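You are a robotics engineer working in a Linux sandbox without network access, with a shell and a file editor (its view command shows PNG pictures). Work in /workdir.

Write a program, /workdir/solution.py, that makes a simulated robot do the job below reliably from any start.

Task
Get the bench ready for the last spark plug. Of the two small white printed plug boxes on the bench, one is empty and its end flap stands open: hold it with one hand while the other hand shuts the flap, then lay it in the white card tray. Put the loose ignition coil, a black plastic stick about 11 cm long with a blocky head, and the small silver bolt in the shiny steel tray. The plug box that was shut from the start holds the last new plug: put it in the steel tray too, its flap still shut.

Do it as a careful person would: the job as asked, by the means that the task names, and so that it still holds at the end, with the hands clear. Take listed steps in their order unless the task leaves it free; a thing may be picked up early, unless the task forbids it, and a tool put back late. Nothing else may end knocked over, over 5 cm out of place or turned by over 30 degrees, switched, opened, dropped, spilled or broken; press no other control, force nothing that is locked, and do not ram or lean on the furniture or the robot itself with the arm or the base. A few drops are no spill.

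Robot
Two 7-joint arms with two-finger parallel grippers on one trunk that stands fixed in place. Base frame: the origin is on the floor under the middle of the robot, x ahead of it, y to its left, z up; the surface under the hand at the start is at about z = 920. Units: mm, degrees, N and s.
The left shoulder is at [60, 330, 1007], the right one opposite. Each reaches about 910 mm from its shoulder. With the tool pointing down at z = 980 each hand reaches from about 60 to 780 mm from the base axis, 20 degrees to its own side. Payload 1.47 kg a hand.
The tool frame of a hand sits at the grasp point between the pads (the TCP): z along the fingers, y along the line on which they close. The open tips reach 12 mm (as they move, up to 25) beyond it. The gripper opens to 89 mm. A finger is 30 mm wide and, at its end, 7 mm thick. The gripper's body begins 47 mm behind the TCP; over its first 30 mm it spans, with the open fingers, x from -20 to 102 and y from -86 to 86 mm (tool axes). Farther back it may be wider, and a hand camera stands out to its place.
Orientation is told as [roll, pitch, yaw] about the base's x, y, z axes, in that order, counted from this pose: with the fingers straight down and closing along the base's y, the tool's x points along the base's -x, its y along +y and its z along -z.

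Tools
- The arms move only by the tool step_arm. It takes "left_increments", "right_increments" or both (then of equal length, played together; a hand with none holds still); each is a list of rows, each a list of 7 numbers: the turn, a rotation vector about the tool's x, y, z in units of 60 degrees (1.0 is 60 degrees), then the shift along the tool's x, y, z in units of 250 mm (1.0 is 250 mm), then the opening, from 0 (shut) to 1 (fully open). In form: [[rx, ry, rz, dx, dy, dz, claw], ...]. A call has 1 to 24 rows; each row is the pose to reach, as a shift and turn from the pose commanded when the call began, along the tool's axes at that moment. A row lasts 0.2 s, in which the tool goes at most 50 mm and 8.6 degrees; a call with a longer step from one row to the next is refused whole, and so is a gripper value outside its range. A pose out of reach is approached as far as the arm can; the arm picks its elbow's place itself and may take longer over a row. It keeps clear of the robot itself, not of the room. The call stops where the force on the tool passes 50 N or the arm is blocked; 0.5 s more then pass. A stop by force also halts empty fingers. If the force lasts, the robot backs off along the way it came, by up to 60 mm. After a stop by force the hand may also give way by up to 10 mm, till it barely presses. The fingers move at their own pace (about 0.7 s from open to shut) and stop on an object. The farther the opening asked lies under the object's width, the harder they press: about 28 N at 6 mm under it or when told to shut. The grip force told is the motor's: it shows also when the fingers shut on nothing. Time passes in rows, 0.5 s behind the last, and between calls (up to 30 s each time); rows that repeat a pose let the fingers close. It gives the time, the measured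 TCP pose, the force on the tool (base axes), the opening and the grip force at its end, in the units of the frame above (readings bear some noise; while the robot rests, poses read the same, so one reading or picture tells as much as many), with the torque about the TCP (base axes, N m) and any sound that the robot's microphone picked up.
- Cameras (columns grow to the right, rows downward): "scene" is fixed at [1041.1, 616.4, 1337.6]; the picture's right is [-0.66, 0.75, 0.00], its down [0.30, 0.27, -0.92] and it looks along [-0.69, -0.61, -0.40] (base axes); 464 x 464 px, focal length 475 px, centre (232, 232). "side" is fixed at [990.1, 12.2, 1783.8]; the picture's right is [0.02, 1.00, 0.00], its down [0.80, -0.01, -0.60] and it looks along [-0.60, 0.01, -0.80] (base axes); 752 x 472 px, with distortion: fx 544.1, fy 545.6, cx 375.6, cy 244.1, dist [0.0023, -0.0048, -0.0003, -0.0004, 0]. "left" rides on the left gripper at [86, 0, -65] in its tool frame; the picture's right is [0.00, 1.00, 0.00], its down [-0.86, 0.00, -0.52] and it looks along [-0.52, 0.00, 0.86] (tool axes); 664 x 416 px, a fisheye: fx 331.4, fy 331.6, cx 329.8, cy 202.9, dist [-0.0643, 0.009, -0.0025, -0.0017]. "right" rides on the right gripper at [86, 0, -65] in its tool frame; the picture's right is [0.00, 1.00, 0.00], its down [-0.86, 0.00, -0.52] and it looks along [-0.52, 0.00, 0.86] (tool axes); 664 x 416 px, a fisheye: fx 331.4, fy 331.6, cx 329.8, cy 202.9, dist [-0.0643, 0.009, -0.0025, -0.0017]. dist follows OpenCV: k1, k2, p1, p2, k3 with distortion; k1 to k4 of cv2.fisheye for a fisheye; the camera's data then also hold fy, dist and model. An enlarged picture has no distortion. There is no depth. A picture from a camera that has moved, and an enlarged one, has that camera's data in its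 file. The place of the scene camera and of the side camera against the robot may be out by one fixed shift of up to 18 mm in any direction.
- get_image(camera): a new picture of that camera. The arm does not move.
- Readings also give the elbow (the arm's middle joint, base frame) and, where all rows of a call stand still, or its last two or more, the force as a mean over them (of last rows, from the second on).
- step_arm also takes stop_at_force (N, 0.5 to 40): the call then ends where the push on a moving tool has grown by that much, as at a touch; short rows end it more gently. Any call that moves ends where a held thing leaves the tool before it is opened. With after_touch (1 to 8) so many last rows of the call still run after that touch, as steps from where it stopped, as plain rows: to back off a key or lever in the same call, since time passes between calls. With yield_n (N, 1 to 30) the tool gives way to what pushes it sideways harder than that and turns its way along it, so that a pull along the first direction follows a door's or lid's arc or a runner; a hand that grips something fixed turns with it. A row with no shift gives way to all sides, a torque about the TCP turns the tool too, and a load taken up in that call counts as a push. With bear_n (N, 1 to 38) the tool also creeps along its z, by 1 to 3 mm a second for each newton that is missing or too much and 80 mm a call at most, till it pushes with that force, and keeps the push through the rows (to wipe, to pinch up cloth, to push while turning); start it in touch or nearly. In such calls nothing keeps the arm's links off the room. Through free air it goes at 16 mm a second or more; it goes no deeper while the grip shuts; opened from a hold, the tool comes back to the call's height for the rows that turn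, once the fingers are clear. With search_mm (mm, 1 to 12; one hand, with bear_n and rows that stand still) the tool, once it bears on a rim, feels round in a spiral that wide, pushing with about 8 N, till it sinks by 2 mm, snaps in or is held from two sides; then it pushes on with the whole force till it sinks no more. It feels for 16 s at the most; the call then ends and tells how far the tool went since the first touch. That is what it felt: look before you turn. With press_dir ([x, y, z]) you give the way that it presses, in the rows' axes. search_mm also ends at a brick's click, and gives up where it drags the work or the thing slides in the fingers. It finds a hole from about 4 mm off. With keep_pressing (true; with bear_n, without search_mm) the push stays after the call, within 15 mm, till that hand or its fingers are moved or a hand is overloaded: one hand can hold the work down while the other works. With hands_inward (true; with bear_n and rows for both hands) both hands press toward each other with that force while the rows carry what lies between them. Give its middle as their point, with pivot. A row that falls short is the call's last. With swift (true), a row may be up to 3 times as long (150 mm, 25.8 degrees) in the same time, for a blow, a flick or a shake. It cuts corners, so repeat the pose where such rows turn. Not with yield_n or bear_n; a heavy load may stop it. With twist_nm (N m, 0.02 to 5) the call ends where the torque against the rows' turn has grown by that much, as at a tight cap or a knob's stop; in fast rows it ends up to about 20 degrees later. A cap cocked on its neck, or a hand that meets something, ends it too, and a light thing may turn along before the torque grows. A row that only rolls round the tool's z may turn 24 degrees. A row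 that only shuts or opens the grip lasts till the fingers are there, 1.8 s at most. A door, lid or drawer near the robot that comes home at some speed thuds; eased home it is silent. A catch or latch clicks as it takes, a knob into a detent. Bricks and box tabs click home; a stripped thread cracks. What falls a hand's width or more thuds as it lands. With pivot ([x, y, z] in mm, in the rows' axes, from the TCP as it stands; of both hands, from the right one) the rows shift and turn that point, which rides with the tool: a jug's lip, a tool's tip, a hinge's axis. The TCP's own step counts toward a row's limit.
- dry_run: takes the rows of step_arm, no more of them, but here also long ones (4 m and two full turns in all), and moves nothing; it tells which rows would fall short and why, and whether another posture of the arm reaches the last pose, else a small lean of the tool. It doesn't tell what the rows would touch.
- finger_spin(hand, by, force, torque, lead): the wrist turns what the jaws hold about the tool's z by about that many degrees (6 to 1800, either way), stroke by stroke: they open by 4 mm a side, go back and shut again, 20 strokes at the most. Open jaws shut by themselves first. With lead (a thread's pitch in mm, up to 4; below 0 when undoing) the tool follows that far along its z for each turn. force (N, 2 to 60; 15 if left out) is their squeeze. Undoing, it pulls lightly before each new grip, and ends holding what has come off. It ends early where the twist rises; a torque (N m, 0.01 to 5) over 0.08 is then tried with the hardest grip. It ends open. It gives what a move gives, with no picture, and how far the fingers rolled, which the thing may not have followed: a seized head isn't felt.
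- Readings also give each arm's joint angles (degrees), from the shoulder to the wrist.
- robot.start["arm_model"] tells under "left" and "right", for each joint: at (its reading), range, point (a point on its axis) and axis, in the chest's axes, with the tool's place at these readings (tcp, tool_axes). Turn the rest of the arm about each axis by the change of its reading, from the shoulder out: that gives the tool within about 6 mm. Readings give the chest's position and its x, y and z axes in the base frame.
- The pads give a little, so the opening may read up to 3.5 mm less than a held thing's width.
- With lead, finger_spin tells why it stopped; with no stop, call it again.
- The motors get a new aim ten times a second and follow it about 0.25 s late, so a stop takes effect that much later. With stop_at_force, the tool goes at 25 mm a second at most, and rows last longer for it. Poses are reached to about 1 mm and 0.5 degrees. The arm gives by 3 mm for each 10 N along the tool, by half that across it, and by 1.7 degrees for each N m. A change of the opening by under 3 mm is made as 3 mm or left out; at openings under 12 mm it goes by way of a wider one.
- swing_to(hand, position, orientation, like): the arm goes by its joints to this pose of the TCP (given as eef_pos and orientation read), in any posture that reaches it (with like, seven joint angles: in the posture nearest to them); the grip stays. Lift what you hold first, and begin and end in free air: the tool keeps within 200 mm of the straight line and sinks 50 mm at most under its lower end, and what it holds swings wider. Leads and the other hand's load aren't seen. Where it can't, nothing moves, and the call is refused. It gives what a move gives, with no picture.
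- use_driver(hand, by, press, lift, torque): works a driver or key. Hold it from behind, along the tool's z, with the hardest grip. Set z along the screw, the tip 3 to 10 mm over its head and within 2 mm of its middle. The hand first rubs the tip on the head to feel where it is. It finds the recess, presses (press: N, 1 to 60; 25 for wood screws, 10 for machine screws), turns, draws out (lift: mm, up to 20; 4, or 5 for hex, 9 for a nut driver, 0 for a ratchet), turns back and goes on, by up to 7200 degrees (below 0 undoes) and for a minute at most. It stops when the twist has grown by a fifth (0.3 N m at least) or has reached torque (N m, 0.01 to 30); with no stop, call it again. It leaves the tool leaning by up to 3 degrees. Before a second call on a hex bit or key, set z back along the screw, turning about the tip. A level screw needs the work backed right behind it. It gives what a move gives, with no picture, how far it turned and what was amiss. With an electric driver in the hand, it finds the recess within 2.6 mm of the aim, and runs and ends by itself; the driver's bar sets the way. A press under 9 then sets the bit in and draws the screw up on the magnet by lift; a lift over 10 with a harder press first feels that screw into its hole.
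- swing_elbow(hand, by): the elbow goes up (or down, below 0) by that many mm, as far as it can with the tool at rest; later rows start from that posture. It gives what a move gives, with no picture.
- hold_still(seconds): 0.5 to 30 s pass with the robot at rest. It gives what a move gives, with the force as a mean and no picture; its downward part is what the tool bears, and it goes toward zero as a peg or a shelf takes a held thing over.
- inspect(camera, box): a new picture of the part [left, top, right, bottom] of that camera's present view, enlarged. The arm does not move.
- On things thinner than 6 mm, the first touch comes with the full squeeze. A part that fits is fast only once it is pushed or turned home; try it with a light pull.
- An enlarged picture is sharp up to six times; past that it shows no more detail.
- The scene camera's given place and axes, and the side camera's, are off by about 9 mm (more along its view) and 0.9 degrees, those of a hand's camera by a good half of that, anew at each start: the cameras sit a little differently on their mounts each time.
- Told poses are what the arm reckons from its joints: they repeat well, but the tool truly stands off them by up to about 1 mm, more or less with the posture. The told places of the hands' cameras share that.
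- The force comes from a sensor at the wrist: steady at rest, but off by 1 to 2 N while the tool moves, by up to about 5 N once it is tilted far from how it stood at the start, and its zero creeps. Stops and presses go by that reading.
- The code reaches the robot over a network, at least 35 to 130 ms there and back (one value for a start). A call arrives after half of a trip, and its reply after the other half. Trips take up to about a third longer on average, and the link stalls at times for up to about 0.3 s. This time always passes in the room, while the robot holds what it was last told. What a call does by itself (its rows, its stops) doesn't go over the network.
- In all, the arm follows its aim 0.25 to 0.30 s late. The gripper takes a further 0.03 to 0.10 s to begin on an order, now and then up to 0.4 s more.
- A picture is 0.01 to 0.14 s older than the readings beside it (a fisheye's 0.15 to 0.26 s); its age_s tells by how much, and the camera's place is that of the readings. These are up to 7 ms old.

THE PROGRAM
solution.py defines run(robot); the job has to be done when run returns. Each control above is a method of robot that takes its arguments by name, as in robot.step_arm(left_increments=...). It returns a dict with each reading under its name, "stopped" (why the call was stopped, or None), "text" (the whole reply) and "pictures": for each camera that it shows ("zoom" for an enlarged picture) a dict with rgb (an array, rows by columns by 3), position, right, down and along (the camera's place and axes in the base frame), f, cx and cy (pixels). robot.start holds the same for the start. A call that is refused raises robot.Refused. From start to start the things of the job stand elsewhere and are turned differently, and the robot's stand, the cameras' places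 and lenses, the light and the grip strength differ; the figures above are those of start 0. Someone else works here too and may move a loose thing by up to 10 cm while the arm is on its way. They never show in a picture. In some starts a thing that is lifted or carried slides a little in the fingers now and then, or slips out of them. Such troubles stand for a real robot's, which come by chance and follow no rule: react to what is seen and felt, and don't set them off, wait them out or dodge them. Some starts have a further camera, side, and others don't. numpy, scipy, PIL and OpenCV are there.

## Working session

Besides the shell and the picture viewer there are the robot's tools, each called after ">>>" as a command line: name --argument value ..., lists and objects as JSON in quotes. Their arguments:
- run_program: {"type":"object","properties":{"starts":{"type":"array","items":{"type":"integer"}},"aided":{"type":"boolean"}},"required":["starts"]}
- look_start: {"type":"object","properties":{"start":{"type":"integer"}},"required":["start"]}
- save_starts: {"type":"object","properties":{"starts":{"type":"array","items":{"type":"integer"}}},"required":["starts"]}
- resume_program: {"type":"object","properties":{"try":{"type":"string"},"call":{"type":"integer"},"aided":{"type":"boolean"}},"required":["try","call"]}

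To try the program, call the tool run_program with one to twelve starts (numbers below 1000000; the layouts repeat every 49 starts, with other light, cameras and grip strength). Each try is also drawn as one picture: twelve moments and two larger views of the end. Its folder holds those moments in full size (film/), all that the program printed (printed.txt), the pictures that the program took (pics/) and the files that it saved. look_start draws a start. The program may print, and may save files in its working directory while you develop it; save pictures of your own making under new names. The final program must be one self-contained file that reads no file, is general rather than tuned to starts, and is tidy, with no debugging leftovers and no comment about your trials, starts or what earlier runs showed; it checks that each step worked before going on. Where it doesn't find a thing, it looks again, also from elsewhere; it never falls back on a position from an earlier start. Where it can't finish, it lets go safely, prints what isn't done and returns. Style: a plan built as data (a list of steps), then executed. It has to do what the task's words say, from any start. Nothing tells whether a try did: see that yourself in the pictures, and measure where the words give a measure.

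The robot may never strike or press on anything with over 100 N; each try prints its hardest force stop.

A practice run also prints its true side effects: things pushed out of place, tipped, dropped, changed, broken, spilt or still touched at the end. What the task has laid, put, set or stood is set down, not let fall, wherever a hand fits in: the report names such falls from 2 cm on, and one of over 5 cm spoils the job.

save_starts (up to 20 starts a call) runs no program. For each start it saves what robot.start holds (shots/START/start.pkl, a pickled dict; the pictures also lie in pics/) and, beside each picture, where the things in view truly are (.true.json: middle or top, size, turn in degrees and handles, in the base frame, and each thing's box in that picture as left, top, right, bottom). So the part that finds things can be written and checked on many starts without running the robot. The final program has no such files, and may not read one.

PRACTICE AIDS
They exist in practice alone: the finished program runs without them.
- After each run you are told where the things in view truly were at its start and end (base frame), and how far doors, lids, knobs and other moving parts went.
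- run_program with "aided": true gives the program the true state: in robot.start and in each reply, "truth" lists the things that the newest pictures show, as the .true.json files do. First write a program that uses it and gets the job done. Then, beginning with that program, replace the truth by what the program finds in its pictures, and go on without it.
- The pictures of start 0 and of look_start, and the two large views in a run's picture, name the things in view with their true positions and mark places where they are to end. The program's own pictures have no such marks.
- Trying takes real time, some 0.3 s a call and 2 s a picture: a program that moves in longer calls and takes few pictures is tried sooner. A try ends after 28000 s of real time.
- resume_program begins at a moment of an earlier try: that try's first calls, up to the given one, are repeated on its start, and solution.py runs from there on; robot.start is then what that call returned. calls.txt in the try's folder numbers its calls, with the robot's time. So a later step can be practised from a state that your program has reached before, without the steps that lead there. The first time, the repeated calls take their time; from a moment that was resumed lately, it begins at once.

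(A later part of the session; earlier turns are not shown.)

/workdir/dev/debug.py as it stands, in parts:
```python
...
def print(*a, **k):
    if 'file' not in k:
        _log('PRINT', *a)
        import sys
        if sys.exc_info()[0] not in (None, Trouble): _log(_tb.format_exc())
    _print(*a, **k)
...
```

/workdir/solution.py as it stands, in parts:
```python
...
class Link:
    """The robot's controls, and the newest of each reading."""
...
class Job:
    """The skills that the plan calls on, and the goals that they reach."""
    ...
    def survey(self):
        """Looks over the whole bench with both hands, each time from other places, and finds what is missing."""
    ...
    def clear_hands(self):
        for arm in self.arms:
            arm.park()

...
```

View /tmp/m.png

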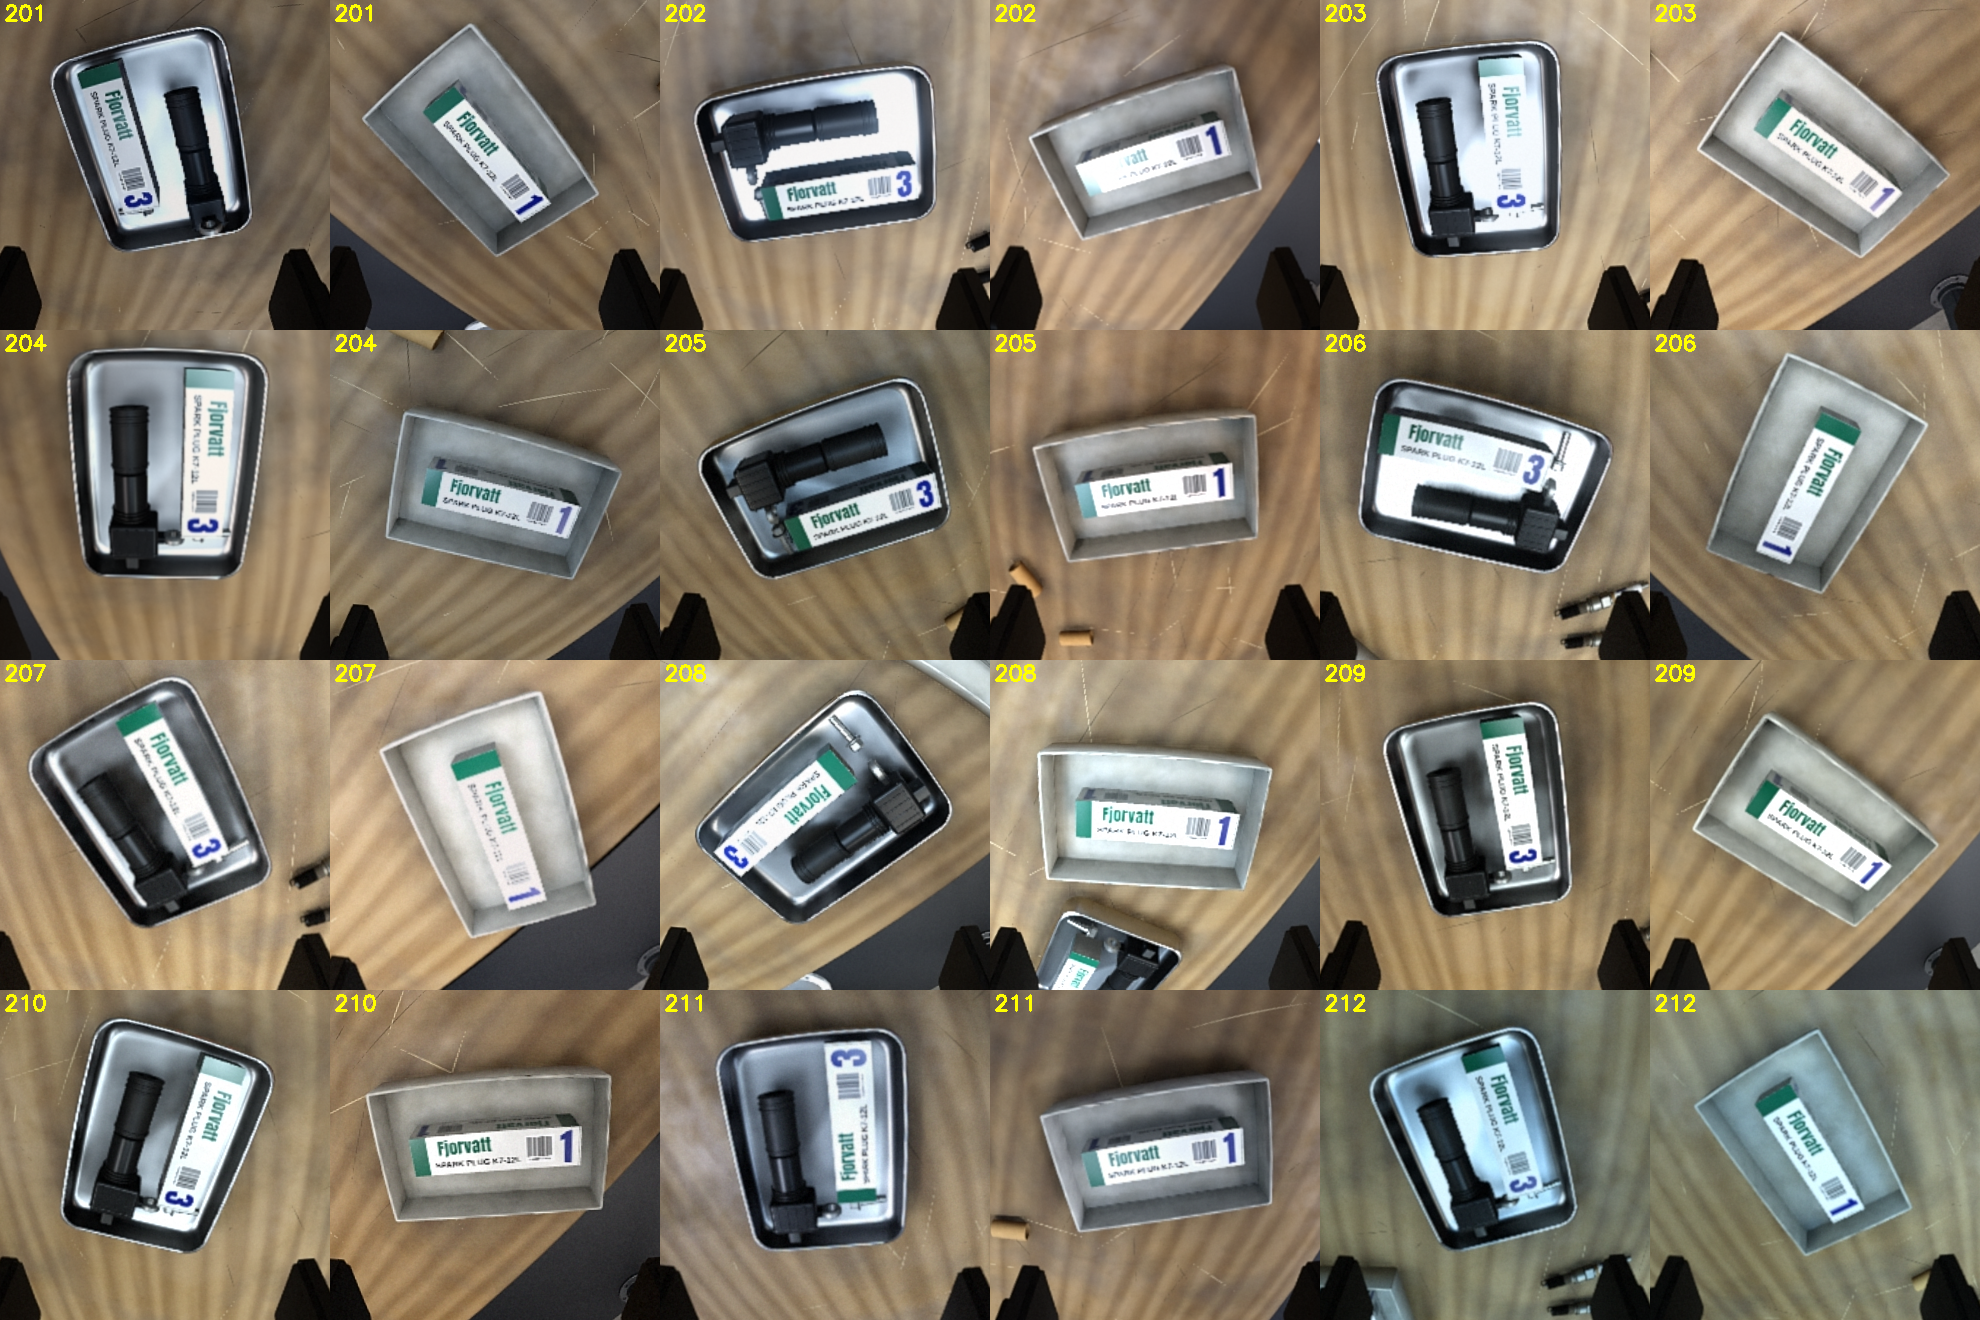

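```bash
cd /workdir; cp solution.py /tmp/final_034.py; cat >> solution.py <<'E'


def run(robot):
    plain_call = Link.call
    seen = {}

    def call(self, control, **arguments):
        reply = plain_call(self, control, **arguments)
        for item in reply.get("truth") or []:
            text = str(item)
            if "flap" in text or "box" in text:
                key = str({k: v for k, v in item.items() if "box" not in k and "pic" not in k})[:230]
                if key not in seen:
                    seen[key] = 1
                    print(round(reply.get("clock", -1)), key)
        return reply
    Link.call = call
    job = Job(robot)
    job.survey()
    job.clear_hands()
    for _ in range(8):
        robot.hold_still(seconds=30)
    for camera in ("left", "right", "scene"):
        job.link.call("get_image", camera=camera)
E
```

```text
(no output)
```

>>> run_program --starts '[201,202,203]' --aided true

```text
start 201: the program ran to its end; ended at 326 s after 44 calls; force stops 0; side effects: none; picture: runs/035_start201/film.png
truly, at the start (base frame, mm): number 1 plug box middle [469.0, -271.0, 932.0], turned -111.0 degrees; end flap middle [448.0, -328.0, 953.0], turned to 130.0 degrees (shut 0.0, open 170.0); white card tray middle [384.0, 23.0, 935.0], turned -95.0 degrees; coil bolt middle [355.0, 203.0, 925.0], turned -90.0 degrees; steel parts tray middle [401.0, 422.0, 932.0], turned 119.0 degrees; ignition coil middle [757.0, 389.0, 932.0], turned -82.0 degrees; number 3 plug box middle [700.0, -100.0, 932.0], turned -90.0 degrees; cardboard plug sleeve middle [523.0, -30.0, 927.0], turned -80.0 degrees; cardboard plug sleeve middle [564.0, -104.0, 927.0], turned -150.0 degrees; old number 2 spark plug middle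 [710.0, 161.0, 927.0], turned 96.0 degrees; old number 1 spark plug middle [696.0, 216.0, 927.0], turned 113.0 degrees
truly, at the end (base frame, mm): number 1 plug box middle [469.0, -271.0, 932.0], turned -111.0 degrees; end flap middle [448.0, -328.0, 953.0], turned to 130.0 degrees (shut 0.0, open 170.0); white card tray middle [384.0, 23.0, 935.0], turned -95.0 degrees; coil bolt middle [355.0, 203.0, 925.0], turned -90.0 degrees; steel parts tray middle [401.0, 422.0, 932.0], turned 119.0 degrees; ignition coil middle [757.0, 389.0, 932.0], turned -82.0 degrees; number 3 plug box middle [700.0, -100.0, 932.0], turned -90.0 degrees; blue rag middle [594.0, -485.0, 926.0], its own corners [[523.0, -627.0, 923.0], [528.0, -626.0, 929.0], [530.0, -345.0, 929.0], [526.0, -346.0, 923.0]], 53% lying open; red screwdriver middle [635.0, 615.0, 933.0], turned -31.0 degrees
truly, parts that move: end flap turns from 0 (shut) to 170 (open) degrees: 130 at the start, 130 to 130 on the way, 130 at the end; blue ratchet square drive turns from 0 (shut) to 360 (open) degrees: 0 at the start, 0 to 0 on the way, 0 at the end; blue ratchet reverse lever turns from -25 (shut) to 25 (open) degrees: 25 at the start, 25 to 25 on the way, 25 at the end; end flap turns from 0 (shut) to 170 (open) degrees: 130 at the start, 130 to 130 on the way, 130 at the end; end flap turns from 0 (shut) to 170 (open) degrees: 0 at the start, 0 to 0 on the way, 0 at the end
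4 {'name': 'number 1 plug box', 'centre': [469.0, -271.0, 932.0], 'size': [100.0, 25.0, 25.0], 'yaw': -111.0, 'tilt': 0, 'foot_top_z': [920.0, 945.0]}
4 {'name': 'end flap', 'centre': [448.0, -328.0, 953.0], 'handles': [[446.0, -333.0, 959.0]], 'moves': 'turns', 'axis': [-0.94, 0.35, 0.0], 'pivot': [451.0, -318.0, 945.0], 'now': 130.0, 'shut_open': [0.0, 170.0]}
4 {'name': 'number 3 plug box', 'centre': [700.0, -100.0, 932.0], 'size': [100.0, 25.0, 25.0], 'yaw': -90.0, 'tilt': 0, 'foot_top_z': [920.0, 945.0]}
-1 {'name': 'end flap', 'centre': [700.0, -151.0, 932.0], 'handles': [[700.0, -151.0, 924.0]], 'moves': 'turns', 'axis': [-1.0, 0.0, 0.0], 'pivot': [700.0, -151.0, 945.0], 'now': 0.0, 'shut_open': [0.0, 170.0]}

start 202: the program ran to its end; ended at 326 s after 44 calls; force stops 0; side effects: none; picture: runs/035_start202/film.png
truly, at the start (base frame, mm): number 1 plug box middle [655.0, -240.0, 932.0], turned 120.0 degrees; end flap middle [625.0, -188.0, 953.0], turned to 130.0 degrees (shut 0.0, open 170.0); white card tray middle [309.0, -218.0, 935.0], turned 43.0 degrees; coil bolt middle [305.0, 203.0, 925.0], turned -90.0 degrees; steel parts tray middle [483.0, 297.0, 932.0], turned -176.0 degrees; ignition coil middle [707.0, 389.0, 932.0], turned -82.0 degrees; number 3 plug box middle [650.0, -100.0, 932.0], turned -90.0 degrees; cardboard plug sleeve middle [473.0, -30.0, 927.0], turned -80.0 degrees; cardboard plug sleeve middle [514.0, -104.0, 927.0], turned -150.0 degrees; old number 2 spark plug middle [660.0, 161.0, 927.0], turned 96.0 degrees; old number 1 spark plug middle [646.0, 216.0, 927.0], turned 113.0 degrees; end flap middle [650.0, -150.0, 932.0], turned to 0.0 degrees (shut 0.0, open 170.0)
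truly, at the end (base frame, mm): number 1 plug box middle [655.0, -240.0, 932.0], turned 120.0 degrees; end flap middle [625.0, -188.0, 953.0], turned to 130.0 degrees (shut 0.0, open 170.0); white card tray middle [309.0, -218.0, 935.0], turned 43.0 degrees; coil bolt middle [305.0, 203.0, 925.0], turned -90.0 degrees; steel parts tray middle [483.0, 297.0, 932.0], turned -176.0 degrees; ignition coil middle [707.0, 389.0, 932.0], turned -82.0 degrees; number 3 plug box middle [650.0, -100.0, 932.0], turned -90.0 degrees; blue rag middle [544.0, -485.0, 926.0], its own corners [[473.0, -627.0, 923.0], [478.0, -626.0, 929.0], [480.0, -345.0, 929.0], [476.0, -346.0, 923.0]], 53% lying open; red screwdriver middle [585.0, 615.0, 933.0], turned -31.0 degrees
truly, parts that move: end flap turns from 0 (shut) to 170 (open) degrees: 130 at the start, 130 to 130 on the way, 130 at the end; end flap turns from 0 (shut) to 170 (open) degrees: 0 at the start, 0 to 0 on the way, 0 at the end; end flap turns from 0 (shut) to 170 (open) degrees: 130 at the start, 130 to 130 on the way, 130 at the end; blue ratchet square drive turns from 0 (shut) to 360 (open) degrees: 0 at the start, 0 to 0 on the way, 0 at the end; blue ratchet reverse lever turns from -25 (shut) to 25 (open) degrees: 25 at the start, 25 to 25 on the way, 25 at the end
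4 {'name': 'number 1 plug box', 'centre': [655.0, -240.0, 932.0], 'size': [100.0, 25.0, 25.0], 'yaw': 120.0, 'tilt': 0, 'foot_top_z': [920.0, 945.0]}
4 {'name': 'end flap', 'centre': [625.0, -188.0, 953.0], 'handles': [[622.0, -183.0, 959.0]], 'moves': 'turns', 'axis': [0.87, 0.5, 0.0], 'pivot': [630.0, -196.0, 945.0], 'now': 130.0, 'shut_open': [0.0, 170.0]}
4 {'name': 'number 3 plug box', 'centre': [650.0, -100.0, 932.0], 'size': [100.0, 25.0, 25.0], 'yaw': -90.0, 'tilt': 0, 'foot_top_z': [920.0, 945.0]}
34 {'name': 'end flap', 'centre': [650.0, -150.0, 932.0], 'handles': [[650.0, -151.0, 924.0]], 'moves': 'turns', 'axis': [-1.0, 0.0, 0.0], 'pivot': [650.0, -151.0, 945.0], 'now': 0.0, 'shut_open': [0.0, 170.0]}

start 203: the program ran to its end; ended at 324 s after 44 calls; force stops 0; side effects: none; picture: runs/035_start203/film.png
truly, at the start (base frame, mm): number 1 plug box middle [393.0, -237.0, 932.0], turned 164.0 degrees; end flap middle [335.0, -220.0, 953.0], turned to 130.0 degrees (shut 0.0, open 170.0); white card tray middle [319.0, -73.0, 935.0], turned 6.0 degrees; coil bolt middle [305.0, 203.0, 925.0], turned -90.0 degrees; steel parts tray middle [428.0, 350.0, 932.0], turned 98.0 degrees; ignition coil middle [707.0, 389.0, 932.0], turned -82.0 degrees; number 3 plug box middle [650.0, -100.0, 932.0], turned -90.0 degrees; cardboard plug sleeve middle [473.0, -30.0, 927.0], turned -80.0 degrees; cardboard plug sleeve middle [514.0, -104.0, 927.0], turned -150.0 degrees; old number 1 spark plug middle [646.0, 216.0, 927.0], turned 113.0 degrees; old number 2 spark plug middle [660.0, 161.0, 927.0], turned 96.0 degrees
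truly, at the end (base frame, mm): number 1 plug box middle [393.0, -237.0, 932.0], turned 164.0 degrees; end flap middle [335.0, -220.0, 953.0], turned to 130.0 degrees (shut 0.0, open 170.0); white card tray middle [319.0, -73.0, 935.0], turned 6.0 degrees; coil bolt middle [305.0, 203.0, 925.0], turned -90.0 degrees; steel parts tray middle [428.0, 350.0, 932.0], turned 98.0 degrees; ignition coil middle [707.0, 389.0, 932.0], turned -82.0 degrees; number 3 plug box middle [650.0, -100.0, 932.0], turned -90.0 degrees; blue rag middle [544.0, -485.0, 926.0], its own corners [[473.0, -627.0, 923.0], [478.0, -626.0, 929.0], [480.0, -345.0, 929.0], [476.0, -346.0, 923.0]], 53% lying open; red screwdriver middle [585.0, 615.0, 933.0], turned -31.0 degrees
truly, parts that move: end flap turns from 0 (shut) to 170 (open) degrees: 130 at the start, 130 to 130 on the way, 130 at the end; blue ratchet square drive turns from 0 (shut) to 360 (open) degrees: 0 at the start, 0 to 0 on the way, 0 at the end; blue ratchet reverse lever turns from -25 (shut) to 25 (open) degrees: 25 at the start, 25 to 25 on the way, 25 at the end; end flap turns from 0 (shut) to 170 (open) degrees: 130 at the start, 130 to 130 on the way, 130 at the end; end flap turns from 0 (shut) to 170 (open) degrees: 0 at the start, 0 to 0 on the way, 0 at the end
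4 {'name': 'number 1 plug box', 'centre': [393.0, -237.0, 932.0], 'size': [100.0, 25.0, 25.0], 'yaw': 164.0, 'tilt': 0, 'foot_top_z': [920.0, 945.0]}
4 {'name': 'end flap', 'centre': [335.0, -220.0, 953.0], 'handles': [[329.0, -219.0, 959.0]], 'moves': 'turns', 'axis': [0.28, 0.96, 0.0], 'pivot': [344.0, -223.0, 945.0], 'now': 130.0, 'shut_open': [0.0, 170.0]}
4 {'name': 'number 3 plug box', 'centre': [650.0, -100.0, 932.0], 'size': [100.0, 25.0, 25.0], 'yaw': -90.0, 'tilt': 0, 'foot_top_z': [920.0, 945.0]}
33 {'name': 'end flap', 'centre': [650.0, -150.0, 932.0], 'handles': [[650.0, -151.0, 924.0]], 'moves': 'turns', 'axis': [-1.0, 0.0, 0.0], 'pivot': [650.0, -151.0, 945.0], 'now': 0.0, 'shut_open': [0.0, 170.0]}
```

```bash
cd /workdir; cp /tmp/final_034.py solution.py; cmp solution.py runs/034_start201/solution.py && echo restored
```

```text
restored
```

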